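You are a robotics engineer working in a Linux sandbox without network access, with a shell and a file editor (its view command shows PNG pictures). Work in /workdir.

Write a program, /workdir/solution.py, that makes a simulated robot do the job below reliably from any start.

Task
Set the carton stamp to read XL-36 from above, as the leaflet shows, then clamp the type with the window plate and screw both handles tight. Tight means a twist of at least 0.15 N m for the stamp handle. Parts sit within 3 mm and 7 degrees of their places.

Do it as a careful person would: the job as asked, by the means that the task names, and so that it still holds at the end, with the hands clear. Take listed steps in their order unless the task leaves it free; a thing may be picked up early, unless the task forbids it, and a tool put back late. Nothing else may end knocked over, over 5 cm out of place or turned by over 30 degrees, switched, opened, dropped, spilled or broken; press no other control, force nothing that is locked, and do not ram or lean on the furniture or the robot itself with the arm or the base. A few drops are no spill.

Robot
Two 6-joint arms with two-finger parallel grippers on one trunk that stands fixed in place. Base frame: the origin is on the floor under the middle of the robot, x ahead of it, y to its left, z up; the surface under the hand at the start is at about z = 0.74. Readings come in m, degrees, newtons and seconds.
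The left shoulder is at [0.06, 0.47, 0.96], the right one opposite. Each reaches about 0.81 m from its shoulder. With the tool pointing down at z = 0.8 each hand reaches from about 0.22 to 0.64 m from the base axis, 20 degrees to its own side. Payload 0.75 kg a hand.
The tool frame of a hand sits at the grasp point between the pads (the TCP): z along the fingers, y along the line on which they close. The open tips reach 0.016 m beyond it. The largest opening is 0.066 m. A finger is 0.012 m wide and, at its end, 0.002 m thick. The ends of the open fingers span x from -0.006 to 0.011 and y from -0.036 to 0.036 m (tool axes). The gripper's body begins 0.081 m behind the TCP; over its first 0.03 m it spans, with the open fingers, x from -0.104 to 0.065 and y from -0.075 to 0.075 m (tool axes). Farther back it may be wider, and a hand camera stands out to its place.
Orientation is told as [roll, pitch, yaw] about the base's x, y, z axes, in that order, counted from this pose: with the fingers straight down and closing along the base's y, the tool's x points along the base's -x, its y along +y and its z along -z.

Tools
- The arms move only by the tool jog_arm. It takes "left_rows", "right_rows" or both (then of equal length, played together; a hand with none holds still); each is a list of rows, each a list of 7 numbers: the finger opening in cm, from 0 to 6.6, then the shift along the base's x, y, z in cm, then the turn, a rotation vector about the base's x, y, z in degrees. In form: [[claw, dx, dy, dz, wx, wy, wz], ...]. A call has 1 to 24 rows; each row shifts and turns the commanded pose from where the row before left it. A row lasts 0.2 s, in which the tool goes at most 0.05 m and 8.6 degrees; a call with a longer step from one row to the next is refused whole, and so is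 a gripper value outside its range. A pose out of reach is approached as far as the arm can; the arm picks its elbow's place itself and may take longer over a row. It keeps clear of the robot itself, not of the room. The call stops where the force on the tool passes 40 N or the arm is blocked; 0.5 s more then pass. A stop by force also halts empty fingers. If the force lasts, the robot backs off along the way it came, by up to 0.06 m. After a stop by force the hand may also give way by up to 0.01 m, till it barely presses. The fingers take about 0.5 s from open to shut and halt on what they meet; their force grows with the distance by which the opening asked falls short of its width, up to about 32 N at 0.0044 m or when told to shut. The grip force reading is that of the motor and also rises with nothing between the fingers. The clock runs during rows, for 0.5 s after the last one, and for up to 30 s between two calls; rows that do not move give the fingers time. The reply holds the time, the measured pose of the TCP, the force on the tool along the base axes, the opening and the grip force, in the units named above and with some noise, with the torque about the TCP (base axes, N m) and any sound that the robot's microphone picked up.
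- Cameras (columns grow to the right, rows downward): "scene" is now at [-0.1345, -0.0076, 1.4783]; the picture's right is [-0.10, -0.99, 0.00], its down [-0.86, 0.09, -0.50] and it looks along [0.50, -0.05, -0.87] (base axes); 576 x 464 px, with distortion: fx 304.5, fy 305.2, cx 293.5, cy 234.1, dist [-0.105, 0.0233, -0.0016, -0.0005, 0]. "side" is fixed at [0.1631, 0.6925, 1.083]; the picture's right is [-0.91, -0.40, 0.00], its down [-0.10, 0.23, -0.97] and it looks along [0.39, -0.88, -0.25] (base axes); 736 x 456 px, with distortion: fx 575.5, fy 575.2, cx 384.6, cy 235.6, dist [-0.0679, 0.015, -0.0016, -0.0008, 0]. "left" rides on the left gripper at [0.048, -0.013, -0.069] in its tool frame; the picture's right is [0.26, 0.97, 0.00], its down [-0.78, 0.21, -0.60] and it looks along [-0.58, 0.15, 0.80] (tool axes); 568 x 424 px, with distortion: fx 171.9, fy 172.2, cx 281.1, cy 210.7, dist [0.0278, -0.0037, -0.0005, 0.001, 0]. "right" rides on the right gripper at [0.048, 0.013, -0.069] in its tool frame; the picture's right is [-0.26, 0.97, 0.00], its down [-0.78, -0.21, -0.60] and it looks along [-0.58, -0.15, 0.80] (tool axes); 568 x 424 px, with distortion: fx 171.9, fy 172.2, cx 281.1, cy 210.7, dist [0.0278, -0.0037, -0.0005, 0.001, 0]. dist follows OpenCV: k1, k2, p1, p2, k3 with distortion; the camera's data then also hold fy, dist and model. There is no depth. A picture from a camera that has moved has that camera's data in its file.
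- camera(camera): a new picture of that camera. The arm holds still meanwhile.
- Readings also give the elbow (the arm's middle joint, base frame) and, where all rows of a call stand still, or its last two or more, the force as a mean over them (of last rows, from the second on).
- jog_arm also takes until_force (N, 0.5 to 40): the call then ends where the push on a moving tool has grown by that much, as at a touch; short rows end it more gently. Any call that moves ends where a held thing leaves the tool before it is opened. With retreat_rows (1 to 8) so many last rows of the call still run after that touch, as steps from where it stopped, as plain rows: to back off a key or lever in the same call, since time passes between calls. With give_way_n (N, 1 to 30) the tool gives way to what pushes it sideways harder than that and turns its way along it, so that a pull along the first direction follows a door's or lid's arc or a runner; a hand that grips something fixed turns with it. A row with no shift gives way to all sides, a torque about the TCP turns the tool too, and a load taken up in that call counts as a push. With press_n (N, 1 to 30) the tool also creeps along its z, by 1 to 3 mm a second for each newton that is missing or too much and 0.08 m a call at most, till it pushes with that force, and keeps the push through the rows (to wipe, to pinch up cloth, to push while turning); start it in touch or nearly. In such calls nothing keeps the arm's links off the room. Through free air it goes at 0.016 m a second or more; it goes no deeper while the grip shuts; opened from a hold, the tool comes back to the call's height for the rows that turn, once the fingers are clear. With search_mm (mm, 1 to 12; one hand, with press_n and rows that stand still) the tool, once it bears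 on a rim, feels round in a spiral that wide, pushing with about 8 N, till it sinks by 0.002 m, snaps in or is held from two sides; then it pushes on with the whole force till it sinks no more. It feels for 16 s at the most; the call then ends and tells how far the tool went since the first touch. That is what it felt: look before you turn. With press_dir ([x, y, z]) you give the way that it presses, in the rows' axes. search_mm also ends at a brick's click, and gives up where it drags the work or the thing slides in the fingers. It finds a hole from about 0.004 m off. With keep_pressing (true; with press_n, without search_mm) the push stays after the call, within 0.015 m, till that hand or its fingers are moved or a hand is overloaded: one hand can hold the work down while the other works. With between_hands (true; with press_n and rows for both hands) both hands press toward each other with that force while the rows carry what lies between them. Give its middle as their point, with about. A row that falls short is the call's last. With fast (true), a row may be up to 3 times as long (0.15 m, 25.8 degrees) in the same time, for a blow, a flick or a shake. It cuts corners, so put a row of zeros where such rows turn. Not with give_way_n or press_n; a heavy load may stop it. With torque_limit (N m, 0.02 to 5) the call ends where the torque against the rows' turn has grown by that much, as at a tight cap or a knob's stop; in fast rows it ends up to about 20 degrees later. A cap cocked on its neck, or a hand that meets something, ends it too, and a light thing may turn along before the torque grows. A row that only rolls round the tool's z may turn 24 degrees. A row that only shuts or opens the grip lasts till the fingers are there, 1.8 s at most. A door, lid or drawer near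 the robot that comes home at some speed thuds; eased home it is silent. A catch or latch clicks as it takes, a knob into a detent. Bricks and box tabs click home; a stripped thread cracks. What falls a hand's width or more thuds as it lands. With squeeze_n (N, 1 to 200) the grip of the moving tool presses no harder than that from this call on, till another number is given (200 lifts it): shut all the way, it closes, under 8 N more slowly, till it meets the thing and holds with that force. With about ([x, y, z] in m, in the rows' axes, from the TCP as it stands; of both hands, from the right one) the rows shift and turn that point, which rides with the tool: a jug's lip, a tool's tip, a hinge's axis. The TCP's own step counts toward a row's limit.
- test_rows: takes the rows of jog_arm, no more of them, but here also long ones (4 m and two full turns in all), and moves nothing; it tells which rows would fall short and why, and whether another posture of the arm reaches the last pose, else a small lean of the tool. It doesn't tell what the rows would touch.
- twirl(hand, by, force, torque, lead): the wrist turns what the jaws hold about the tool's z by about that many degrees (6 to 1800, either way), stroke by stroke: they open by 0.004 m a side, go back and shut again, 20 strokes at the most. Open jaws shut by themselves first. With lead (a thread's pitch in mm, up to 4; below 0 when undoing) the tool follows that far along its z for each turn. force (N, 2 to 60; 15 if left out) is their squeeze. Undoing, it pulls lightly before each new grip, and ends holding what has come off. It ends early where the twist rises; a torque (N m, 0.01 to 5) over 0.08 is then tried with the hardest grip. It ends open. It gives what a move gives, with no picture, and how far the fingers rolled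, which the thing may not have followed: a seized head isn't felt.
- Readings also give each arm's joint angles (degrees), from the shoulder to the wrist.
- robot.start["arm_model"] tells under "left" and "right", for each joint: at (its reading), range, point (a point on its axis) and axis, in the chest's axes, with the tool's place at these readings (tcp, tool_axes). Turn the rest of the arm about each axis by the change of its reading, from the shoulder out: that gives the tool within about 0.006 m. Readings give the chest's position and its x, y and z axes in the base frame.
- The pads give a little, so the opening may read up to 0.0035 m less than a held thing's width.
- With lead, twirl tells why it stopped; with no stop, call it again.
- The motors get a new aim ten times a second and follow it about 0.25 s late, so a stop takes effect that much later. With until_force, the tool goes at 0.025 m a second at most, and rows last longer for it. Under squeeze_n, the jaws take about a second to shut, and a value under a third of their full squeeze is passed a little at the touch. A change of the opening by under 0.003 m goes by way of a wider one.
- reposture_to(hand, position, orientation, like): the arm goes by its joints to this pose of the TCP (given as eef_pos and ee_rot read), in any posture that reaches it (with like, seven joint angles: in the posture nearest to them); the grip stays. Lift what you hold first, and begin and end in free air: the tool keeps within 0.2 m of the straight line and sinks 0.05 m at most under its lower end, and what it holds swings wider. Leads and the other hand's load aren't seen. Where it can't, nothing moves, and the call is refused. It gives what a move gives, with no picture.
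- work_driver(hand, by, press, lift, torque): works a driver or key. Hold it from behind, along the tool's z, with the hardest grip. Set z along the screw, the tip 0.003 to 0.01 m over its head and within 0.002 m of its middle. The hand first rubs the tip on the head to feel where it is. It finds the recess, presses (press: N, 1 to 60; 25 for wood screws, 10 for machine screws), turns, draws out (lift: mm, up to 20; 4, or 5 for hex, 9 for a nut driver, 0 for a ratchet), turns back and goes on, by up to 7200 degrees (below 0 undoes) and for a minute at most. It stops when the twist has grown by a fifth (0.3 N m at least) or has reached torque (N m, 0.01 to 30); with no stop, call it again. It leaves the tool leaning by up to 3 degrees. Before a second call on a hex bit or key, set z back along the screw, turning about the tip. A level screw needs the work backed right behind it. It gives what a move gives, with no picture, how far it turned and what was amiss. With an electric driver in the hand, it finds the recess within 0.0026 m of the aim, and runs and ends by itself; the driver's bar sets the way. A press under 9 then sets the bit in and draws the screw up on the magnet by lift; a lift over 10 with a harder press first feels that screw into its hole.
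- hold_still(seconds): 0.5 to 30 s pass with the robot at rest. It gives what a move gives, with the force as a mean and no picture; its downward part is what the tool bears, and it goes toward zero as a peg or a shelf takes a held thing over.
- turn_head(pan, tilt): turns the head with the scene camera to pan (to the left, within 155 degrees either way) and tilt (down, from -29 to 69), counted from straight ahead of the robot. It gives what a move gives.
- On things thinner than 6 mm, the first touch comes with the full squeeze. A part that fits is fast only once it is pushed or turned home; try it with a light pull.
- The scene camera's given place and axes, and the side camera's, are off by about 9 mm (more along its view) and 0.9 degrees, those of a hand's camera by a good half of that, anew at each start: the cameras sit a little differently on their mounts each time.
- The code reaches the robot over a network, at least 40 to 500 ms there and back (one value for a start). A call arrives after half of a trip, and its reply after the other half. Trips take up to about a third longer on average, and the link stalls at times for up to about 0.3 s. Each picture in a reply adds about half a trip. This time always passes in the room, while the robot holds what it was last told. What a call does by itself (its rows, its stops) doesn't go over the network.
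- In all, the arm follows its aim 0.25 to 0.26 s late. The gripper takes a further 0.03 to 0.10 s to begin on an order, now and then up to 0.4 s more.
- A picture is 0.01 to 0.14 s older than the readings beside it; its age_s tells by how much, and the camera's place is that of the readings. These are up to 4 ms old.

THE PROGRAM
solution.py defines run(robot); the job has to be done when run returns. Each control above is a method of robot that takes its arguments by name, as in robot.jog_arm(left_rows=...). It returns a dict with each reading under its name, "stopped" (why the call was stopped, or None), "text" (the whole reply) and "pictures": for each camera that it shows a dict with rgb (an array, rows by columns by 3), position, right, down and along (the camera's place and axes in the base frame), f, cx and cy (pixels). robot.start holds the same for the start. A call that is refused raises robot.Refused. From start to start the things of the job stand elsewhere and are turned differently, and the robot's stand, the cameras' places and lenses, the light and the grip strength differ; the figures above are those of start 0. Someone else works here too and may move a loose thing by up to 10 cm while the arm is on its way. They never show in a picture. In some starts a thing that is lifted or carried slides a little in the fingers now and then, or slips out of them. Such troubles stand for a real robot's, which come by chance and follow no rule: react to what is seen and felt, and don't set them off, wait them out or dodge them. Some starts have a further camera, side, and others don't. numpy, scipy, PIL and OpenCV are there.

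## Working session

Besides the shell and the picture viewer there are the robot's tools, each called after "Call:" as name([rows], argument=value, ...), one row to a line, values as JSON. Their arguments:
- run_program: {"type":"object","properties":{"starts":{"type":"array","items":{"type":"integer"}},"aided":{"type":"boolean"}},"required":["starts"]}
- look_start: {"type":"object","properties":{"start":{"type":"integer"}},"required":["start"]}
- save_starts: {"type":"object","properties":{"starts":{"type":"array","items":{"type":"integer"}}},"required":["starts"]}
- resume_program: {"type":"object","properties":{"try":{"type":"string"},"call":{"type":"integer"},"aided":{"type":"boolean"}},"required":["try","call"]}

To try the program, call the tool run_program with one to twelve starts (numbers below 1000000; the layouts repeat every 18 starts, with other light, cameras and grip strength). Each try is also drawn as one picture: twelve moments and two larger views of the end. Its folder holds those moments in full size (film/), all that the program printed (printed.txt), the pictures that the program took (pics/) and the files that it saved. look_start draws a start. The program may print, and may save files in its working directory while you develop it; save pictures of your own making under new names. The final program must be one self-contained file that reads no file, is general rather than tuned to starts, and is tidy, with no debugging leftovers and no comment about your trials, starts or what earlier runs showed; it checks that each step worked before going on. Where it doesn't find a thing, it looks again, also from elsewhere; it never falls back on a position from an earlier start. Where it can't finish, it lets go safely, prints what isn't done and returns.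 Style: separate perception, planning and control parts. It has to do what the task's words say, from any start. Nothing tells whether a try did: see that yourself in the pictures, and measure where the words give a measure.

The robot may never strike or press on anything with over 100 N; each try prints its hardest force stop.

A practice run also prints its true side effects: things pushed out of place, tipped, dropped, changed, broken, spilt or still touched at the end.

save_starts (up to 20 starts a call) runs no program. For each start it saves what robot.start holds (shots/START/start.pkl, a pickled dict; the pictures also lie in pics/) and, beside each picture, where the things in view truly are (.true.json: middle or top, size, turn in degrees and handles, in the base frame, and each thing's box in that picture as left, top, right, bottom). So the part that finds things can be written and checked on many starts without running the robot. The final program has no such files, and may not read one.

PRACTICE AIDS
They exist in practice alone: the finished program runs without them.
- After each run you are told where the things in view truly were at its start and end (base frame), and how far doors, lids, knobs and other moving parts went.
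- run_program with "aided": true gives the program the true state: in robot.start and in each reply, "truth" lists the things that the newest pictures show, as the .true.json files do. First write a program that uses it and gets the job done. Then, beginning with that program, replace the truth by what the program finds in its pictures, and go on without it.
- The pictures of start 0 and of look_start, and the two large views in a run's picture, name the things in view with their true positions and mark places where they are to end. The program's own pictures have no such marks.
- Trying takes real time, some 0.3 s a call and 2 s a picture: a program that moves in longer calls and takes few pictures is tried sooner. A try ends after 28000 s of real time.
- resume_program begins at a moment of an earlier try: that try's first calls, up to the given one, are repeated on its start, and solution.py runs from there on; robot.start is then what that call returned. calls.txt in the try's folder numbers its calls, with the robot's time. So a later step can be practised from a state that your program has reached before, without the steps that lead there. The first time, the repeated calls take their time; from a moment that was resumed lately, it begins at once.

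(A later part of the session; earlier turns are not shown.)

```bash
cd /workdir; cat src/d_parts.py src/e_motion.py
```

```text
# ======================================================================================
# Perception: finding the parts
# ======================================================================================

NEAR = 0.2


class Part:
    """A loose part as last seen; its range is the distance from which that was."""

    def __init__(self, shape, pose, seen_from=np.inf):
        self.shape, self.pose, self.range = shape, pose, seen_from
        self.inspected = self.visited = False

    @property
    def centre(self):
        return carry(self.pose, self.shape.centre)

    @property
    def pieces(self):
        return [carry(self.pose, piece) for piece in self.shape.pieces]

    @property
    def stands(self):
        return self.pose[2, 2] > np.cos(12 * DEG)


def screens_of(parts):
    """The solids with which these parts hide what is behind them."""
    return np.concatenate([np.zeros((0, 12, 4))] + [placed(part.shape.solids, part.pose) for part in parts])


def backdrop(tones, mask, blur):
    """The prevailing colour round each pixel among those of the mask."""
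    size = tones.shape[1::-1]
    small = (size[0] // 4, size[1] // 4)
    tones = cv2.resize(tones, small, interpolation=cv2.INTER_AREA)
    mask = cv2.resize(mask.astype(np.float32), small, interpolation=cv2.INTER_AREA) > 0.99
    level = np.median(tones[mask], axis=0) if mask.any() else np.zeros(3)
    for tolerance in (0.4, 0.2, 0.15):
        miss = tones - level
        oddness = (miss.mean(-1) / tolerance) ** 2 + (3 * (miss[..., 0] - miss[..., 2]) / tolerance) ** 2
        weights = (mask / (1 + oddness) ** 2).astype(np.float32)
        level = level + (cv2.GaussianBlur((miss * weights[..., None]).astype(np.float32), (0, 0), blur / 4)
                         / (cv2.GaussianBlur(weights, (0, 0), blur / 4)[..., None] + 0.01))
    return cv2.resize(level.astype(np.float32), size)


class Evidence:
    """How much each spot of a view looks like a type, a handle or the plate, from -1 to 1.

    The maps belong to a camera in the same place that looks straight down. Colours are judged
    against the board or the table round them; spots that show known things count 0.
    """

    SIZE, FOCAL = 640, 160

    def __init__(self, view, landmarks, known):
        self.view, self.landmarks = view, landmarks
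        self.screens = np.concatenate([landmarks.solids, screens_of(known)])
        self.plan = View({"rgb": np.zeros((self.SIZE, self.SIZE, 3)), "f": self.FOCAL, "cx": self.SIZE / 2,
                          "cy": self.SIZE / 2, "position": view.eye, "right": -Y, "down": -X, "along": -Z})
        rows, columns = (self.SIZE / 2 - np.mgrid[:self.SIZE, :self.SIZE]) / self.FOCAL
        floor = view.eye + view.eye[2] * np.dstack([rows, columns, 0 * rows - 1])
        self.plan.free = (view.shows(floor) & BOARD.near(floor)).astype(np.uint8)
        self.plan.free[[0, -1]] = self.plan.free[:, [0, -1]] = 0
        for piece in BOARD.lookalikes + [carry(landmarks.frame, FRAME.mouth)] + [
                piece for part in known for piece in part.pieces]:
            self.plan.paint(self.plan.free, self.plan.local(piece), 2)
        tones = np.log(cv2.GaussianBlur(sample(view.image, view.project(floor)), (0, 0), 0.7) + 3)
        on_board, blur = BOARD.covers(floor), self.FOCAL * 0.04 / max(view.eye[2], 0.1)
        contrast = tones - sum(mask[..., None] * backdrop(tones, mask * self.plan.free, blur)
                               for mask in (on_board, ~on_board))
        red, green, blue = np.moveaxis(contrast, -1, 0)
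        light = contrast.mean(-1)
        unlike_frame = (np.where(on_board, 0.8, 0.55) - blue + red) / 0.12
        ramps = {"dark": [(-light - 0.3) / 0.15, unlike_frame,
                          (blue - red - np.where(on_board, 0.11, 0.08)) / 0.06 + (-light - 0.8).clip(0) / 0.12],
                 "orange": [(red - blue - np.where(on_board, 0.1, 0.3)) / 0.06,
                            (red - green - np.where(on_board, 0.035, 0.1)) / 0.025],
                 "grey": [np.where(on_board, blue - red - 0.2, light - 0.25) / 0.08, (light + 0.35) / 0.1,
                          unlike_frame]}
        self.maps = {colour: (np.min(ramp, 0).clip(-1, 1) * self.plan.free).astype(np.float32)
                     for colour, ramp in ramps.items()}
        for piece in BOARD.wooden:
            self.plan.paint(self.maps["orange"], self.plan.local(piece), 2)
        self.patches = {colour: image.clip(0) for colour, image in self.maps.items()}

    def _pixels(self, points):
        offsets = points - self.plan.eye
        return self.SIZE / 2 + self.FOCAL * offsets[..., 1::-1] / np.minimum(offsets[..., 2:], -0.02)

    def _scale(self, point):
        """Pixels to a metre at the height of the point."""
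        return self.FOCAL / max(self.plan.eye[2] - point[2], 0.02)

    def _stamp(self, shape, pose):
        """The look of a part, 1 on its body and -1 on its sign, and the pixel of its middle."""
        outlines = [self._pixels(carry(pose, piece)) for piece in shape.seen_pieces]
        corner = np.floor(np.vstack(outlines).min(0)) - 1
        size = (np.vstack(outlines).max(0) - corner).astype(int) + 3
        fine = np.full(2 * size[::-1], 100, np.uint8)

        def fixed(pixels):
            return (16 * (2 * (pixels - corner) + 0.5)).astype(np.int32)

        for outline in outlines:
            cv2.fillConvexPoly(fine, cv2.convexHull(fixed(outline)), 200, shift=4)
        top = carry(pose, TYPE_TOP * Z)
        if shape.strokes and unit(self.plan.eye - top) @ pose[:3, 2] > 0.15:
            thickness = 2 * shape.STROKE * self._scale(top) * np.sqrt((self.plan.eye - top) @ pose[:3, 2]
                                                                      / (self.plan.eye - top)[2])
            cv2.polylines(fine, [fixed(self._pixels(carry(pose, stroke))) for stroke in shape.strokes],
                          False, 0, max(1, round(thickness - 1)), shift=4)
        stamp = cv2.resize(fine, tuple(size), interpolation=cv2.INTER_AREA).astype(np.float32) / 100 - 1
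        return stamp, corner + (size - 1) / 2

    def _slide(self, shape, pose, reach):
        """The best agreement that a level shift within the reach gives, and the shifted pose."""
        stamp, middle = self._stamp(shape, pose)
        centre = carry(pose, shape.centre)
        steps = round(reach * self._scale(centre))
        window = cv2.getRectSubPix(self.maps[shape.colour], tuple(np.add(stamp.shape[::-1], 2 * steps)), tuple(middle))
        _, agreement, _, (column, row) = cv2.minMaxLoc(cv2.matchTemplate(window, stamp, cv2.TM_CCORR))
        return agreement, shift(np.array([steps - row, steps - column, 0]) / self._scale(centre)) @ pose

    def _sinking(self, shape, pose):
        """How deep a part in this pose would lie in what supports it; negative if it floats."""
        points = carry(pose, shape.skin)
        points -= 2.5 * MM * unit((points - carry(pose, shape.centre)) * (1, 1, 0))
        return (self.landmarks.support(points) - points[:, 2]).max()

    def rate(self, shape, pose):
        """The agreement with a part, the same as a share, and the share of the part that is in sight."""
        stamp, middle = self._stamp(shape, pose)
        colours = cv2.getRectSubPix(self.maps[shape.colour], stamp.shape[::-1], tuple(middle))
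        agreement, seen = (stamp * colours).sum(), abs(stamp)[colours != 0].sum()
        return agreement, agreement / (seen + 1), seen / (abs(stamp).sum() + 1)

    def erase(self, pieces):
        """Leaves the spots of these pieces out from now on."""
        for piece in pieces:
            for image in (*self.maps.values(), *self.patches.values()):
                self.plan.paint(image, self.plan.local(piece), 3)

    def pass_over(self, colour, spot):
        """Leaves a spot out of the search for further patches."""
        cv2.circle(self.patches[colour], self._pixels(spot).astype(int), round(16 * MM * self._scale(spot)), 0, -1)

    def blob(self, colour):
        """The place of the largest patch of a colour that is left; or None."""
        height = 0.012
        scale = self._scale(height * Z)
        filled = cv2.morphologyEx(self.patches[colour], cv2.MORPH_CLOSE, np.ones((1 + round(6 * MM * scale),) * 2))
        _, strength, _, pixel = cv2.minMaxLoc(cv2.GaussianBlur(filled, (0, 0), 7 * MM * scale))
        return self.plan.on_level(pixel, height)[0] if strength > 0.4 else None

    def confirm(self, shape, pose):
        """The merit of a part that rests near this pose, 0 if it is not there, and its fitted pose."""
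        fit = Fit(shape, pose, [self.view], spreads((4, 4, 0.3), (0.3, 0.3, 8)), (3, 2, 1.5), self.screens,
                  carry(pose, shape.centre))
        agreement, share, in_sight = self.rate(shape, fit.pose)
        sound = (share > 0.3 and in_sight > 0.3 and fit.share > (0.6 if shape is PLATE else 0.42)
                 and abs(self._sinking(shape, fit.pose)) < 3 * MM)
        return sound * agreement * fit.share ** 2, fit.pose

    def recognise(self, shapes, standing, spot):
        """The part that explains a patch best, or None; the standing shapes are not tried lying."""
        guesses, reach = [], 80 * MM if PLATE in shapes else 16 * MM
        for level in np.unique(self.landmarks.support(spot + np.mgrid[-4:5, -4:5, 0:1].reshape(3, -1).T * reach / 4)):
            foot = self.plan.on_level(self._pixels(spot), level + 0.012)[0] - 0.012 * Z
            for shape in shapes:
                for rest, yaws in zip(shape.rests[:1 if shape in standing else None], shape.yaws):
                    agreement, pose = max((self._slide(shape, shift(foot) @ spin(Z, yaw) @ rest, reach)
                                           for yaw in yaws), key=lambda guess: guess[0])
                    if self._sinking(shape, pose) > -3 * MM:
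                        guesses.append((agreement, shape, pose))
        most = max([guess[0] for guess in guesses], default=0)
        finds = [self.confirm(shape, pose) + (shape,) for agreement, shape, pose in guesses
                 if agreement > 0.4 * most > 0]
        merit, pose, shape = max(finds, key=lambda find: find[0], default=(0, None, None))
        return Part(shape, pose, np.linalg.norm(self.view.eye - carry(pose, shape.centre))) if merit else None


def find_held(shape, pose, pads, view, screens):
    """The fit of a part that was last at this pose between the pads and may have slid; or None."""
    axes = np.kron(np.eye(2), pads[:3, :3])

    def fit(step, spread):
        return Fit(shape, nudge(pose, axes @ step, pads[:3, 3]), [view], axes @ np.diag(spread ** 2) @ axes.T,
                   (4, 3, 2, 1.5), screens, pads[:3, 3], pose)

    still = fit(np.zeros(6), spreads(1, 1))
    shifts, turns = ((0,), (0,)) if still.share > 0.85 else ((0,) + both(5 * MM), (0,) + both(14 * DEG))
    slid = max((fit(np.array([x, 0, z, 0, turn, 0]), spreads((5, 1, 5), (4, 12, 6)))
                for x in shifts for z in shifts for turn in turns), key=lambda fit: fit.merit)
    best = slid if slid.merit > still.merit + 0.12 * still.expected else still
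    trace("held", shape.name, "%.2f/%d %.2f/%d" % (still.share, still.matched, slid.share, slid.matched), axes.T @ gap(still.pose, pose, pads[:3, 3]) / spreads(1, 1), axes.T @ gap(slid.pose, pose, pads[:3, 3]) / spreads(1, 1), best is slid)
    return best if best.share > 0.5 else None


def find_seated(part, view, screens):
    """The fit of a part that was last at its pose in the stamp; or None."""
    fits = [Fit(part.shape, shift(step * Y) @ part.pose, [view], spreads((1.5, 3, 1.5), 3), (4, 3, 2, 1.5), screens,
                part.centre, part.pose) for step in (0,) + both(3 * MM)]
    best = max(fits, key=lambda fit: fit.matched)
    trace("seated", part.shape.name, "%.2f/%d" % (best.share, best.matched), best.pose[:3, 3] / MM, gap(best.pose, part.pose)[3:] / DEG)
    return best if best.share > 0.5 and best.matched > 12 else None


class Site:
    """What is known of the frame, of the parts that sit in it and of those that are loose."""

    def __init__(self, board):
        self.room = np.concatenate([BOARD.surroundings, placed(ROOM, invert(board))])
        self.landmarks = Landmarks(np.eye(4))
        self.loose, self.seated = [], []

    @property
    def frame(self):
        return self.landmarks.frame

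    def solids(self, without=None):
        return np.concatenate([self.room, self.landmarks.solids] + [
            placed(part.shape.bulk, part.pose) for part in self.loose + self.seated if part is not without])

    def screens(self, parts):
        return np.concatenate([self.landmarks.solids, screens_of(parts)])

    def track_frame(self, view, held):
        """Follows the frame, and all that sits in it, where a view shows that it has moved."""
        riders = [(part.shape, invert(self.frame) @ part.pose) for part in self.seated]
        handles = [rider for rider, part in zip(riders, self.seated) if part.shape is HANDLE and part.inspected]
        stamp = Assembly([(FRAME, np.eye(4))] + handles, riders)
        screens = np.concatenate([BOARD.solids, screens_of(self.loose + held)])

        def best_from(poses, doubt=3.0, reaches=(4, 3, 2, 1.5)):
            spread = spreads((doubt, doubt, 0.1), (0.05, 0.05, 0.7 * doubt))
            return max((Fit(stamp, pose, [view], spread, reaches, screens) for pose in poses),
                       key=lambda fit: fit.merit)

        still = best_from([self.frame], 0.02, (1.5,))
        if still.share > 0.93 or still.expected < 30:
            return
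        fit = best_from([self.frame])
        if fit.share < 0.7:
            guesses = [nudge(self.frame, times * step) for step in np.diag(spreads(3, 2.5))[[0, 5]]
                       for times in (1, -1, 2.5, -2.5)]
            fit = best_from([fit.pose, spot_frame(view, both(0.28), both(0.33), 0)] + guesses)
        slid = best_from([fit.pose @ shift(step * MM * Y) for step in (-17, -10, -4, 4, 10, 17)])
        fit = slid if slid.merit > fit.merit + 20 else fit
        trace("frame", "%.2f/%d %.2f/%d" % (still.share, still.matched, fit.share, fit.matched), gap(fit.pose, self.frame)[[0, 1, 5]] / (MM, MM, DEG))
        if fit.share > 0.62 and fit.matched > 55 and fit.merit > max(still.merit, 0) + 20 + 0.05 * fit.expected:
            self.landmarks = Landmarks(levelled(fit.pose))
            for part, (_, pose) in zip(self.seated, riders):
                part.pose = self.frame @ pose

    def update(self, view, held=()):
        """Checks the loose parts that a view shows and adds those that are new in it."""
        evidence = Evidence(view, self.landmarks, self.seated + list(held))
        doubtful = []
        for part in sorted(self.loose, key=lambda part: np.linalg.norm(part.centre - view.eye)):
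            distance, in_sight = np.linalg.norm(part.centre - view.eye), evidence.rate(part.shape, part.pose)[2]
            if in_sight > 0.3 and distance < max(1.3 * part.range, 0.3):
                merit, pose = evidence.confirm(part.shape, part.pose)
                if not merit or (distance < 0.8 * part.range > 0.8 * NEAR):
                    doubtful.append((part, in_sight))
                    continue
                if distance < max(1.3 * part.range, NEAR):
                    part.pose, part.range = pose, min(part.range, distance)
            evidence.erase(part.pieces)
        found = self._discover(evidence, [part for part, _ in doubtful])
        for part, in_sight in doubtful:
            replaced = any(np.linalg.norm(new.centre - part.centre) < 14 * MM for new in found)
            _, share, left = evidence.rate(part.shape, part.pose)
            if replaced or (share < 0 and left > 0.25) or any(new.shape is part.shape is PLATE for new in found):
                self.loose.remove(part)
        self.loose += found

    def _discover(self, evidence, doubtful):
        sure = [part for part in self.loose + self.seated if part not in doubtful]
        standing = SPARES + [part.shape for part in sure if part.stands and part.inspected and part.shape in TYPES]
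        found = []
        for shapes in (TYPES + SPARES, [HANDLE], [PLATE]):
            spots = [part.centre for part in doubtful if part.shape in shapes]
            for _ in range(0 if any(part.shape is PLATE is shapes[0] for part in sure) else 8):
                spot = spots.pop(0) if spots else evidence.blob(shapes[0].colour)
                if spot is None:
                    break
                part = evidence.recognise(shapes, standing, spot)
                if part and all(np.linalg.norm(part.centre - other.centre) > 11 * MM for other in sure + found):
                    found.append(part)
                    evidence.erase(part.pieces)
                evidence.pass_over(shapes[0].colour, spot)
        return found
# ======================================================================================
# Planning: reach, clearance, viewpoints and routes
# ======================================================================================

LOWEST_JOINTS = np.array([-120, -60, 28, -165, 12, -168]) * DEG
HIGHEST_JOINTS = np.array([120, 69, 150, 165, 123, 168]) * DEG
TRAVEL_HEIGHT = 66 * MM
DOWN = spin(Y, np.pi)


def leaning(azimuth, tilt, roll):
    """The tool pointing down with its wrist leaning to the azimuth; roll 0 puts its camera low."""
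    return spin(Z, azimuth + np.pi) @ spin(Y, -tilt) @ DOWN @ spin(Z, roll)


def strain(joints):
    """How awkward postures are: 0 when easy, 1 at a joint's limit, infinite beyond."""
    room = np.minimum(joints - LOWEST_JOINTS, HIGHEST_JOINTS - joints)
    easy = np.array([10, 8, 18, 20, 15, 15]) * DEG
    return np.where(room.min(-1) < 0, np.inf, (np.clip(1 - room / easy, 0, 1) ** 2).max(-1))


def passable(path):
    """Whether the postures keep near the joints' limits and follow each other without a leap."""
    beyond = np.maximum(LOWEST_JOINTS - path, path - HIGHEST_JOINTS)
    return (beyond < np.maximum(beyond[0], 0) + 6 * DEG).all() and (abs(np.diff(path, axis=0)) < 40 * DEG).all()


def effort(start, joints):
    """Roughly the seconds that it takes to go from one posture to others."""
    return (abs(joints - start) * (3.5, 3.5, 2, 1.6, 1.6, 1.6)).max(-1)


def nearby(solids, points, margin):
    """The solids that may come within the margin of the points."""
    corners = np.array(list(itertools.product(*zip(points.min(0), points.max(0)))))
    heights = corners @ solids[..., :3].reshape(-1, 3).T + solids[..., 3].ravel()
    return solids[heights.min(0).reshape(solids.shape[:2]).max(-1) < margin]


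def clearance(solids, points, margins=0.0, enough=0.025):
    """The smallest gap between the solids and points with margins round them."""
    margins, smallest = np.broadcast_to(margins, len(points)), enough
    low = points[:, 2] < TRAVEL_HEIGHT
    for chosen in (low, ~low):
        near = nearby(solids, points[chosen], enough) if chosen.any() else ()
        if len(near):
            smallest = min(smallest, (distances(near, points[chosen]).min(-1) - margins[chosen]).min())
    return smallest


def viewpoint(arm, solids, target, distance, sideways=None):
    """A tool pose from which the hand's camera sees the target well; or None.

    The camera looks down at it or, given a level direction, aslant from that side.
    """
    azimuths, tilts, rolls, ranges = np.array(list(itertools.product(
        np.arange(0, 360, 20) * DEG, np.arange(5, 66, 12) * DEG, np.arange(0, 360, 30) * DEG,
        distance * np.array([1, 1.25, 1.6])))).T
    tools = leaning(azimuths, tilts, rolls)
    sight = tools[:, :3, :3] @ unit(np.array([-0.12, -0.05 * arm.chain.sign, 1]))
    tools[:, :3, 3] = target - sight * ranges[:, None] - tools[:, :3, :3] @ arm.calibration.mount[:3, 3]
    joints = arm.calibration.joints(tools)
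    wanted = -Z if sideways is None else -unit(sideways + Z)
    costs = (3 * strain(joints) + 0.5 * effort(arm.joints, joints) + 25 * (1 - sight @ wanted)
             + 8 * (ranges / distance - 1))
    skin = arm.hand.skin(WIDEST_OPENING)
    for index in np.argsort(costs)[:300]:
        points = carry(tools[index], skin)
        if (np.isfinite(costs[index]) and points[:, 2].min() > TRAVEL_HEIGHT - 6 * MM
                and clearance(solids, points) > 0.02):
            return tools[index]
    return None


def straight(arm, start, goal, point=np.zeros(3)):
    """Postures that take a point of the tool along a line while the tool turns evenly."""
    pivot = carry(start, point)
    step = gap(goal, start, pivot)
    count = 2 + int(max(np.linalg.norm(step[:3]) / (5 * MM), np.linalg.norm(step[3:]) / (2 * DEG)))
    return arm.calibration.joints(np.array([nudge(start, share * step, pivot)
                                            for share in np.linspace(0, 1, count)]))


def lifting(arm, goal):
    """Postures straight up to a goal, as nearly as the joints' limits allow."""
    return np.clip(straight(arm, arm.tool, goal), np.minimum(LOWEST_JOINTS - 4 * DEG, arm.joints),
                   np.maximum(HIGHEST_JOINTS + 2 * DEG, arm.joints))


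def hovering(arm, site, tool, load=NO_POINTS):
    """The tool pose, raised until the hand and its load can travel: over the stamp and all loose parts."""
    points = carry(tool, np.vstack([arm.hand.skin(0), arm.hand.skin(WIDEST_OPENING), load]))
    lift, stamp = max(TRAVEL_HEIGHT - points[:, 2].min(), 0), screens_of(site.seated)
    while clearance(stamp, points + lift * Z) < 14 * MM:
        lift += 4 * MM
    return shift(lift * Z) @ tool


def route(arm, site, goal, load):
    """Postures that lift the hand and its load (points in the tool frame), cross over, go down."""
    skin, solids = np.vstack([arm.hand.skin(0), arm.hand.skin(WIDEST_OPENING), load]), site.solids()

    def raised(joints, height):
        tools = arm.calibration.tool(joints)
        lowest = carry(tools, skin)[..., 2].min(-1)
        lifted = arm.calibration.joints(shift(np.maximum(height - lowest, 0)[..., None] * Z) @ tools)
        return np.clip(joints + wrap(lifted - joints), LOWEST_JOINTS - 4 * DEG, HIGHEST_JOINTS + 2 * DEG)

    start = lifting(arm, hovering(arm, site, arm.tool, load))[-1]
    end = arm.calibration.joints(hovering(arm, site, goal, load))
    for height, drawn_in in itertools.product(TRAVEL_HEIGHT + np.array([0, 0.045, 0.09]), (0, 1, 2)):
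        first, last = raised(start, height), raised(end, height)
        shares = np.linspace(0, 1, 6 + int(8 * effort(first, last)))[:, None]
        bow = drawn_in * np.sin(np.pi * shares) * np.array([0, -14, 18, 0, 0, 0]) * DEG
        across = raised(first + shares * (last - first) + bow, height)
        gaps = [clearance(solids, carry(tool, skin)) for tool in arm.calibration.tool(across)]
        if min(gaps) >= min(12 * MM, gaps[0] - MM, gaps[-1] - MM):
            return np.vstack([straight(arm, arm.tool, arm.calibration.tool(first)), across,
                              straight(arm, arm.calibration.tool(last), goal)])
    raise Trouble(f"no clear way for the {arm.name} hand")


def paced(chain, path, speed):
    """One posture to a row along the path, with a gentle start and stop."""
    if not passable(path):
        raise Trouble("a move is out of the arm's reach")
    tools = chain.tool(path)
    shifts = np.linalg.norm(np.diff(tools[:, :3, 3], axis=0), axis=1)
    turns = Rotation.from_matrix(tools[1:, :3, :3] @ np.swapaxes(tools[:-1, :3, :3], 1, 2)).magnitude()
    progress = np.r_[0, np.cumsum(np.maximum(shifts / (0.2 * speed), turns / (7.6 * DEG)) + 1e-9)]
    count = int(np.ceil(progress[-1] + 0.9))
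    paces = np.minimum(np.minimum(np.arange(count), np.arange(count)[::-1]) * 0.5 + 0.5, 1)
    marks = np.cumsum(paces) / paces.sum() * progress[-1]
    return np.array([np.interp(marks, progress, joint) for joint in path.T]).T
```

```bash
cd /workdir; cat src/f_planner.py src/g_control.py
```

```text
# ======================================================================================
# Planning: grasps, regrasps and turning strokes
# ======================================================================================

STEEPEST_TILT = 63 * DEG
FINGER_ROOM = 10 * MM
SLEWS = np.array([0, 10, -10, 20, -20, 30, -30, 40, -40, 55, -55, 70, -70, 85, -85]) * DEG


class Move:
    """One pick and place. The grasp is the tool's pose in the frame of the part."""

    def __init__(self, arm, grasp, width, source, target, square, final):
        self.arm, self.grasp, self.width = arm, grasp, width
        self.source, self.target, self.square, self.final = source, target, square, final


def grasps_of(shape):
    """Tool poses all round each grip of a shape, in its frame, and the width held in each."""
    grasps, widths, angles = [], [], np.arange(0, 360, 5) * DEG
    for (axis, point, width, overreach), sign in itertools.product(shape.grips, (1, -1)):
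        across, square = np.roll(axis, -1), np.eye(4)
        square[:3, :3] = np.c_[across, sign * axis, np.cross(across, sign * axis)]
        grasps.append(shift(point) @ spin(axis, angles) @ square @ shift(overreach * Z - Hand.TIP))
        widths.append(np.full(len(angles), width))
    return np.concatenate(grasps), np.concatenate(widths)


def tightness(room):
    return np.where(room > 0.3 * MM, 2 * (1 - np.minimum(room / (8 * MM), 1)) ** 2, np.inf)


def ground_room(hand, tools):
    """How far the hand keeps above the board and the table."""
    extremes = carry(tools, hand.skin(0)[hand.extremes] * (1, 0, 1))
    return (extremes[..., 2] - BOARD.ground(extremes) - hand.margins[hand.extremes]).min(-1)


def reach_costs(arm, poses, grasps, skew=4 * DEG):
    """How awkward each grasp is for an arm with the part in each pose; infinite if it can't be."""
    ups = poses[:, 2, :3]
    usable = (ups @ grasps[:, :3, 2].T < -np.cos(STEEPEST_TILT)) & (abs(ups @ grasps[:, :3, 1].T) < np.sin(skew))
    rows, columns = np.nonzero(usable)
    tools = poses[rows] @ grasps[columns]
    tilts = np.arccos(np.clip(-tools[:, 2, 2], -1, 1))
    costs = np.full(usable.shape, np.inf)
    costs[rows, columns] = (4 * strain(arm.calibration.joints(tools)) + tightness(ground_room(arm.hand, tools))
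                            + (tilts / (48 * DEG)) ** 3 + 0.3 * abs(tools[:, 2, 1]) / skew)
    return costs


def crowding(arm, solids, tool, opening):
    """The cost of having the hand this close to the solids, beyond that of the ground's nearness."""
    room = clearance(solids, carry(tool, arm.hand.skin(opening)), arm.hand.margins, 8 * MM)
    return max(tightness(room) - min(tightness(ground_room(arm.hand, tool)), 2), 0)


def blindness(shape, lowness):
    """The cost of a poor view of a held part: a type shows its sign from above, a handle its foot from the side.

    The lowness is the sine of the hand's tilt towards its camera.
    """
    if shape is HANDLE:
        return np.where(lowness > 0.2, 5 * np.maximum(0.45 - lowness, 0), np.inf)
    return 1.5 * (lowness > 0) * (shape is not PLATE)


def span(part, tool):
    """How far the fingers must be apart to pass a part."""
    return 2 * abs(carry(invert(tool) @ part.pose, part.shape.corners)[:, 1]).max()


def resting_places(part, others, turns):
    """Poses with each of the turns, at all yaws, on the free spots in front of the stamp."""
    spots = np.mgrid[-0.26:-0.05:0.038, -0.24:0.3:0.045, 0:1].reshape(3, -1).T
    spots[:, 2] = BOARD.ground(spots)
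    radius = np.linalg.norm(part.shape.corners - part.shape.centre, axis=1).max() + 14 * MM
    rim = spin(Z, np.arange(12) * 30 * DEG)[:, :3, 0] * radius
    patch = np.vstack([0 * Z, rim / 2, rim]) + 5 * MM * Z
    spots = [spot for spot in spots
             if (BOARD.ground(spot + patch) == spot[2]).all() and clearance(others, spot + patch) > 4 * MM]
    return np.array([shift(spot) @ spin(Z, yaw) @ part.shape.resting(turn, 0 * Z) for spot in spots
                     for turn in turns for yaw in np.arange(0, 360, 15) * DEG]).reshape(-1, 4, 4)


class Transfer:
    """Finds the cheapest chain of picks and places that takes a part to its goal.

    Without a goal the part is just put somewhere else. Only a part that stands goes to its goal.
    """

    def __init__(self, arms, site, part, goal, avoided=()):
        self.arms, self.part, self.others = arms, part, site.solids(without=part)
        shape = part.shape
        self.grasps, self.widths = grasps_of(shape)
        if part.stands and shape is HANDLE:
            sources, slews = part.pose @ spin(Z, shape.turns), 0 * shape.turns
        else:
            slews = SLEWS[:1 if shape is PLATE else None]
            sources = [nudge(part.pose, np.r_[0 * Z, slew * Z], part.centre) for slew in slews]
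        turns = [np.eye(4)] if part.stands else [np.eye(4), turn_of(part.pose)]
        stops = resting_places(part, self.others, turns)
        goals = np.zeros((0, 4, 4)) if goal is None else goal @ spin(Z, shape.turns)
        self.poses = np.concatenate([sources, stops, goals])
        self.kinds = np.repeat(["source", "stop", "goal"], [len(sources), len(stops), len(goals)])
        self.costs = np.hstack([reach_costs(arm, self.poses, self.grasps) for arm in arms])
        self.costs[:len(sources)] += abs(slews[:, None]) / (4 * DEG)
        self.ready = self.poses[:, 2, 2] > np.cos(12 * DEG)
        self.ready[:len(sources)] &= slews == 0
        for arm, tool in avoided:
            miss = self.poses[:len(sources), None, :3, :3] @ self.grasps[:, :3, :3] - tool[:3, :3]
            self.costs[:len(sources)] += 4 * np.hstack([(other is arm) & (np.linalg.norm(miss, axis=(2, 3)) < 0.4)
                                                        for other in arms])
        places = self.poses[:, :3, 3]
        away = np.linalg.norm(places - part.centre, axis=1)
        if goal is None:
            self.ends = np.where((self.kinds == "stop") & (away > 0.08), 4 * away, np.inf)
        else:
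            self.ends = np.where(self.kinds == "goal", 0, np.inf)
            lowness = -(goals[:, None, 2, :3] @ self.grasps[:, :3, 0].T)[:, 0]
            self.costs[self.kinds == "goal"] += np.tile(blindness(shape, lowness), len(arms))
            away += np.linalg.norm(places - goal[:3, 3], axis=1)
        self.tolls = np.where(self.kinds == "stop", 3 + 4 * away, np.where(self.kinds == "goal", 0, np.inf))
        self.checked = np.zeros(self.costs.shape, bool)

    def _chain(self):
        """The (pose, action, next pose) steps that are cheapest by the costs known so far."""
        remaining, ready, stages = self.ends, self.ready.astype(int), []
        for _ in range(1 if np.isfinite(self.ends[self.kinds == "stop"]).any() else 4):
            arrivals = self.costs + (remaining + self.tolls)[:, None]
            targets = np.array([arrivals[self.kinds != "goal"].argmin(0), arrivals.argmin(0)])
            totals = self.costs + arrivals[targets, np.arange(targets.shape[1])][ready]
            stages.append((totals.argmin(1), targets))
            remaining = np.minimum(totals.min(1), self.ends)
        pose = remaining[self.kinds == "source"].argmin()
        chain = []
        while np.isfinite(remaining[pose]) and not np.isfinite(self.ends[pose]):
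            actions, targets = stages.pop()
            chain.append((pose, actions[pose], targets[ready[pose], actions[pose]]))
            pose = chain[-1][2]
        return chain

    def _check(self, pose, action):
        arm, index = self.arms[action // len(self.grasps)], action % len(self.grasps)
        tool, width = self.poses[pose] @ self.grasps[index], self.widths[index]
        solids, spanned = self.others, width
        if self.part.shape is PLATE:
            solids = np.concatenate([solids, placed(PLATE.bulk, self.poses[pose])])
        elif self.kinds[pose] == "source":
            spanned = span(self.part, tool)
        self.costs[pose, action] += crowding(arm, solids, tool, spanned + FINGER_ROOM)
        if self.kinds[pose] == "goal":
            self.costs[pose, action] += min(crowding(arm, self.others, tool, width - 3 * MM), 6)
        self.checked[pose, action] = True

    def first_move(self):
        """The first move of the cheapest chain that is clear of everything; or None."""
        for _ in range(300):
            chain = self._chain()
            if not chain:
                return None
            touched = [(pose, action) for source, action, target in chain for pose in (source, target)]
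            if all(self.checked[entry] for entry in touched):
                source, action, target = chain[0]
                index = action % len(self.grasps)
                self.found = chain  # dev
                return Move(self.arms[action // len(self.grasps)], self.grasps[index], self.widths[index],
                            self.poses[source], self.poses[target], self.ready[source], self.kinds[target] == "goal")
            for pose in {pose for pose, _ in touched}:
                for action in np.flatnonzero(np.isfinite(self.costs[pose]) & ~self.checked[pose]):
                    self._check(pose, action)
        return None


def plan_move(arms, site, part, goal, avoided):
    """The part to move next and its move: towards the goal, or else a neighbour out of the way."""
    neighbours = sorted((other for other in site.loose if other is not part and other.shape not in SPARES
                         and np.linalg.norm(other.centre - part.centre) < 0.08),
                        key=lambda other: np.linalg.norm(other.centre - part.centre))
    for moved, place in [(part, goal)] + [(other, None) for other in neighbours]:
        move = Transfer(arms, site, moved, place, avoided).first_move()
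        if move:
            return moved, move
    part.inspected = part.visited = False
    raise Trouble(f"the {part.shape.name} is out of reach")


def plan_put_down(arm, site, part, grasp, width):
    """A free place where a held part can be set down, standing if that can be; or None."""
    others = site.solids()
    poses = resting_places(part, others, part.shape.rests)
    if not len(poses):
        return None
    costs = (reach_costs(arm, poses, grasp[None], 20 * DEG)[:, 0] + 3 * (poses[:, 2, 2] < 0.9)
             + 4 * np.linalg.norm(poses[:, :3, 3] - part.centre, axis=1))
    for index in np.argsort(costs)[:200]:
        if costs[index] + crowding(arm, others, poses[index] @ grasp, width + FINGER_ROOM) < np.inf:
            return poses[index]
    return None


def plan_stroke(arms, site, handle):
    """The arm, the first grasp and the angle of the longest easy clockwise stroke on a handle."""
    others, turns = site.solids(without=handle), spin(Z, -np.arange(144) * 5 * DEG)
    grasps = grasps_of(HANDLE)[0]
    grasps = grasps[grasps[:, 2, 2] < -np.cos(41 * DEG)]
    strokes = []
    for arm in arms:
        for grasp, costs in zip(grasps, reach_costs(arm, handle.pose @ turns, grasps).T):
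            tools = handle.pose @ turns @ grasp
            easy = [cost < 3.5 and crowding(arm, others, tool, 2 * BULB_RADIUS + FINGER_ROOM) < 0.5
                    for cost, tool in zip(costs[:72], tools)] * 2
            smooth = abs(np.diff(arm.calibration.joints(tools), axis=0)).max(1) < 13 * DEG
            first = 0
            for last in range(143):
                if not easy[last]:
                    first = last + 1
                elif not (smooth[last] and easy[last + 1]):
                    strokes.append((min(last - first, 50) * (2 - grasp[2, 2]) - costs[first:last + 1].mean(),
                                    arm, turns[first:last + 1] @ grasp))
                    first = last + 1
    _, arm, stroke = max(strokes, key=lambda stroke: stroke[0], default=(0, None, ()))
    if len(stroke) < 7:
        raise Trouble("a handle cannot be turned")
    return arm, stroke[0], (len(stroke) - 1) * 5 * DEG
# ======================================================================================
# Control: the soft arms
# ======================================================================================

class Arm:
    """Moves one arm, making up for the sag and the friction of its joints."""

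    SAG = np.array([0, 0.15, 0.15, 0.55, 0.55, 0]) * DEG
    FRICTION = np.array([0.06, 0.15, 0.34, 0.12, 0.12, 0.1]) * DEG
    FRICTION_PER_LOAD = np.array([0, 0.085, 0, 0, 0, 0]) * DEG
    EASE = np.array([1, 0.65, 0.7, 1, 1, 1])
    ROLL_FRICTION = 0.05
    ROWS_PER_CALL = 24

    def __init__(self, robot, name):
        self.robot, self.name = robot, name
        sign = 1 if name == "right" else -1
        self.chain, self.hand = Chain(sign), Hand(sign)
        start = robot.start
        self.shoulder = shift(np.round(start["chest position"], 3) + start["arm_model"][name]["point"][1])
        self.mount = invert(self._tool_read(start)) @ View(start["pictures"][name]).stated
        self.calibration = self.command = None
        self.lean, self.bias, self.adrift = np.zeros(6), np.zeros(6), False
        self.aperture = WIDEST_OPENING
        self._read(start)

    def _tool_read(self, reply):
        tool = shift(reply[f"{self.name}_eef_pos"])
        tool[:3, :3] = Rotation.from_euler("xyz", reply[f"{self.name}_ee_rot"], degrees=True).as_matrix()
        return tool @ DOWN

    def _read(self, reply):
        joints = np.delete(reply[f"{self.name}_joint angles"], 2) * DEG
        miss = reply[f"{self.name}_eef_pos"] - (self.shoulder @ self.chain.tool(joints))[:3, 3]
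        self.joints = joints + np.linalg.pinv(self.chain.jacobian(joints, np.zeros(3))[:3], 0.05) @ miss
        self.opening = reply[f"{self.name}_width"]
        self.reply = reply

    @property
    def tool(self):
        return self.calibration.tool(self.joints)

    def _friction(self, joints):
        return self.FRICTION + self.FRICTION_PER_LOAD * abs(self.chain.loads(joints))

    def _aim(self, joints, lean):
        """The command, in the base frame, under which the joints come to rest at these angles."""
        aim = joints + self.bias - self.SAG * self.chain.loads(joints) + lean * self._friction(joints)
        return self.shoulder @ self.chain.tool(aim)

    def reposture(self, joints):
        """Goes to the posture in free air; afterwards the command is known again."""
        self.bias, self.lean, self.adrift = np.zeros(6), np.zeros(6), False
        self.command = self._aim(joints, self.lean)
        orientation = Rotation.from_matrix((self.command @ DOWN)[:3, :3]).as_euler("xyz", degrees=True)
        self._read(self.robot.reposture_to(
            hand=self.name, position=self.command[:3, 3].tolist(), orientation=orientation.tolist(),
            like=np.insert(joints / DEG, 2, 0).tolist()))

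    def _send(self, aims, **options):
        """Takes the command through the aims, a row each; tells why it stopped early, if so."""
        rows = []
        for aim in aims:
            step = gap(aim, self.command) / spreads(10, 1)
            count = 1 + int(max(np.linalg.norm(step[:3]) / 4.9, np.linalg.norm(step[3:]) / 8.5))
            rows += [[100 * self.aperture] + (step / count).tolist()] * count
            self.command = aim
        for first in range(0, len(rows), self.ROWS_PER_CALL):
            self._read(self.robot.jog_arm(
                **{f"{self.name}_rows": rows[first:first + self.ROWS_PER_CALL]}, **options))
            if self.reply["stopped"]:
                self.command, self.adrift = self._aim(self.joints, 0 * self.lean), True
                return self.reply["stopped"]
        return None

    def follow(self, postures, free=True, **options):
        """Goes through the postures, a row each. In free air it learns from what is left over."""
        motions = np.diff(np.vstack([self.joints, postures]), axis=0)
        leans = []
        for motion in motions:
            self.lean = np.where(abs(motion) > 0.005 * DEG, np.sign(motion), self.lean)
            leans.append(self.lean)
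        self.lean = np.clip(self.lean, -self.EASE, self.EASE)
        stopped = self._send(self._aim(np.vstack([self.joints, postures, postures[-1], postures[-1]]),
                                       np.array([leans[0]] + leans + [leans[-1], self.lean])), **options)
        if free and not stopped:
            self.bias = np.clip(self.bias + 0.7 * (postures[-1] - self.joints), -2 * DEG, 2 * DEG)
        return stopped

    def go(self, postures, free=True):
        stopped = self.follow(postures, free)
        if stopped:
            raise Trouble(f"the {self.name} arm stopped: {stopped}")

    def glide(self, goal, speed=0.1, free=True):
        """Goes to the goal in a straight line."""
        self.go(paced(self.chain, straight(self, self.tool, goal), speed), free)

    def travel(self, path, speed=0.2):
        """Goes along a path that ends in free air."""
        self.bias *= 0.5
        self.go(paced(self.chain, path, speed))
        if self.adrift:
            self.reposture(path[-1])

    def settle(self, goal, point, spread, rounds=8):
        """Creeps up on the goal until the pose at a point of the tool is about within the spread.

        The stiffer joints move only when that is worth their uncertainty.
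        """
        for tolerance in 1.15 ** np.arange(rounds):
            miss = gap(goal, self.tool, carry(self.tool, point)) / spread
            if abs(miss).max() <= tolerance:
                return
            slope = self.calibration.jacobian(self.joints, point) / spread[:, None]
            if abs(np.linalg.lstsq(slope, miss, rcond=1e-6)[0]).max() > 8 * DEG:
                raise Trouble(f"the {self.name} hand does not get to its place")
            options = []
            for used in itertools.product((0, 1), repeat=3):
                step = np.linalg.lstsq(slope * (used + (1, 1, 1)), miss, rcond=1e-6)[0] * (used + (1, 1, 1))
                doubt = (step != 0) * (0.03 * DEG + 0.25 * self._friction(self.joints) * (step * self.lean <= 0))
                options.append((((slope @ step - miss) ** 2).sum() + ((slope * doubt) ** 2).sum(), tuple(step)))
            self.go((self.joints + min(options)[1])[None])

    def grip(self, aperture, **options):
        """Opens or shuts the fingers with the arm at rest."""
        self.aperture = aperture
        return self._send([self.command], **options)

    def twist(self, before):
        """The clockwise twist about the vertical that the hand gives, having come from a posture."""
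        roll = -self._tool_read(self.reply)[:3, 2] @ self.reply[f"{self.name}_torque"]
        rolled = np.clip(self.chain.sign * (self.joints - before)[5] / DEG, -1, 1)
        return (roll - self.ROLL_FRICTION * rolled) / -self.tool[2, 2]

    def picture(self):
        """A view from the hand's camera with the fingers marked; the joints are read from it."""
        view = View(self.robot.camera(camera=self.name)["pictures"][self.name])
        tool = invert(self.shoulder) @ view.stated @ invert(self.mount)
        miss = gap(tool, self.chain.tool(self.joints))
        self.joints = self.joints + np.linalg.pinv(self.chain.jacobian(self.joints, np.zeros(3)), 0.02) @ miss
        return view


class Hold:
    """A part between the fingers of a hand."""

    PADS = np.array([4, 0, 9]) * MM

    def __init__(self, arm, shape, grasp, width):
        self.arm, self.shape, self.grasp, self.width = arm, shape, grasp, width
        self.seen = False

    @property
    def part(self):
        return Part(self.shape, self.arm.tool @ invert(self.grasp))

    @property
    def firm(self):
        return self.arm.opening > 0.6 * min(self.width, TYPES[2].width)

    def measure(self, view, screens):
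        """Finds out from a view of the hand's camera how the part sits, if it is seen."""
        tool = view.pose @ invert(self.arm.calibration.mount)
        fit = find_held(self.shape, tool @ invert(self.grasp), tool @ shift(self.PADS), view, screens)
        self.seen = fit is not None
        if fit:
            self.grasp = invert(fit.pose) @ self.arm.tool

    def move(self, pose, speed=0.04, free=True):
        self.arm.glide(pose @ self.grasp, speed, free)

    def settle(self, pose, spread):
        """Brings the origin of the part to the pose, as exactly as the joints allow."""
        self.arm.settle(pose @ self.grasp, invert(self.grasp)[:3, 3], spread)
```

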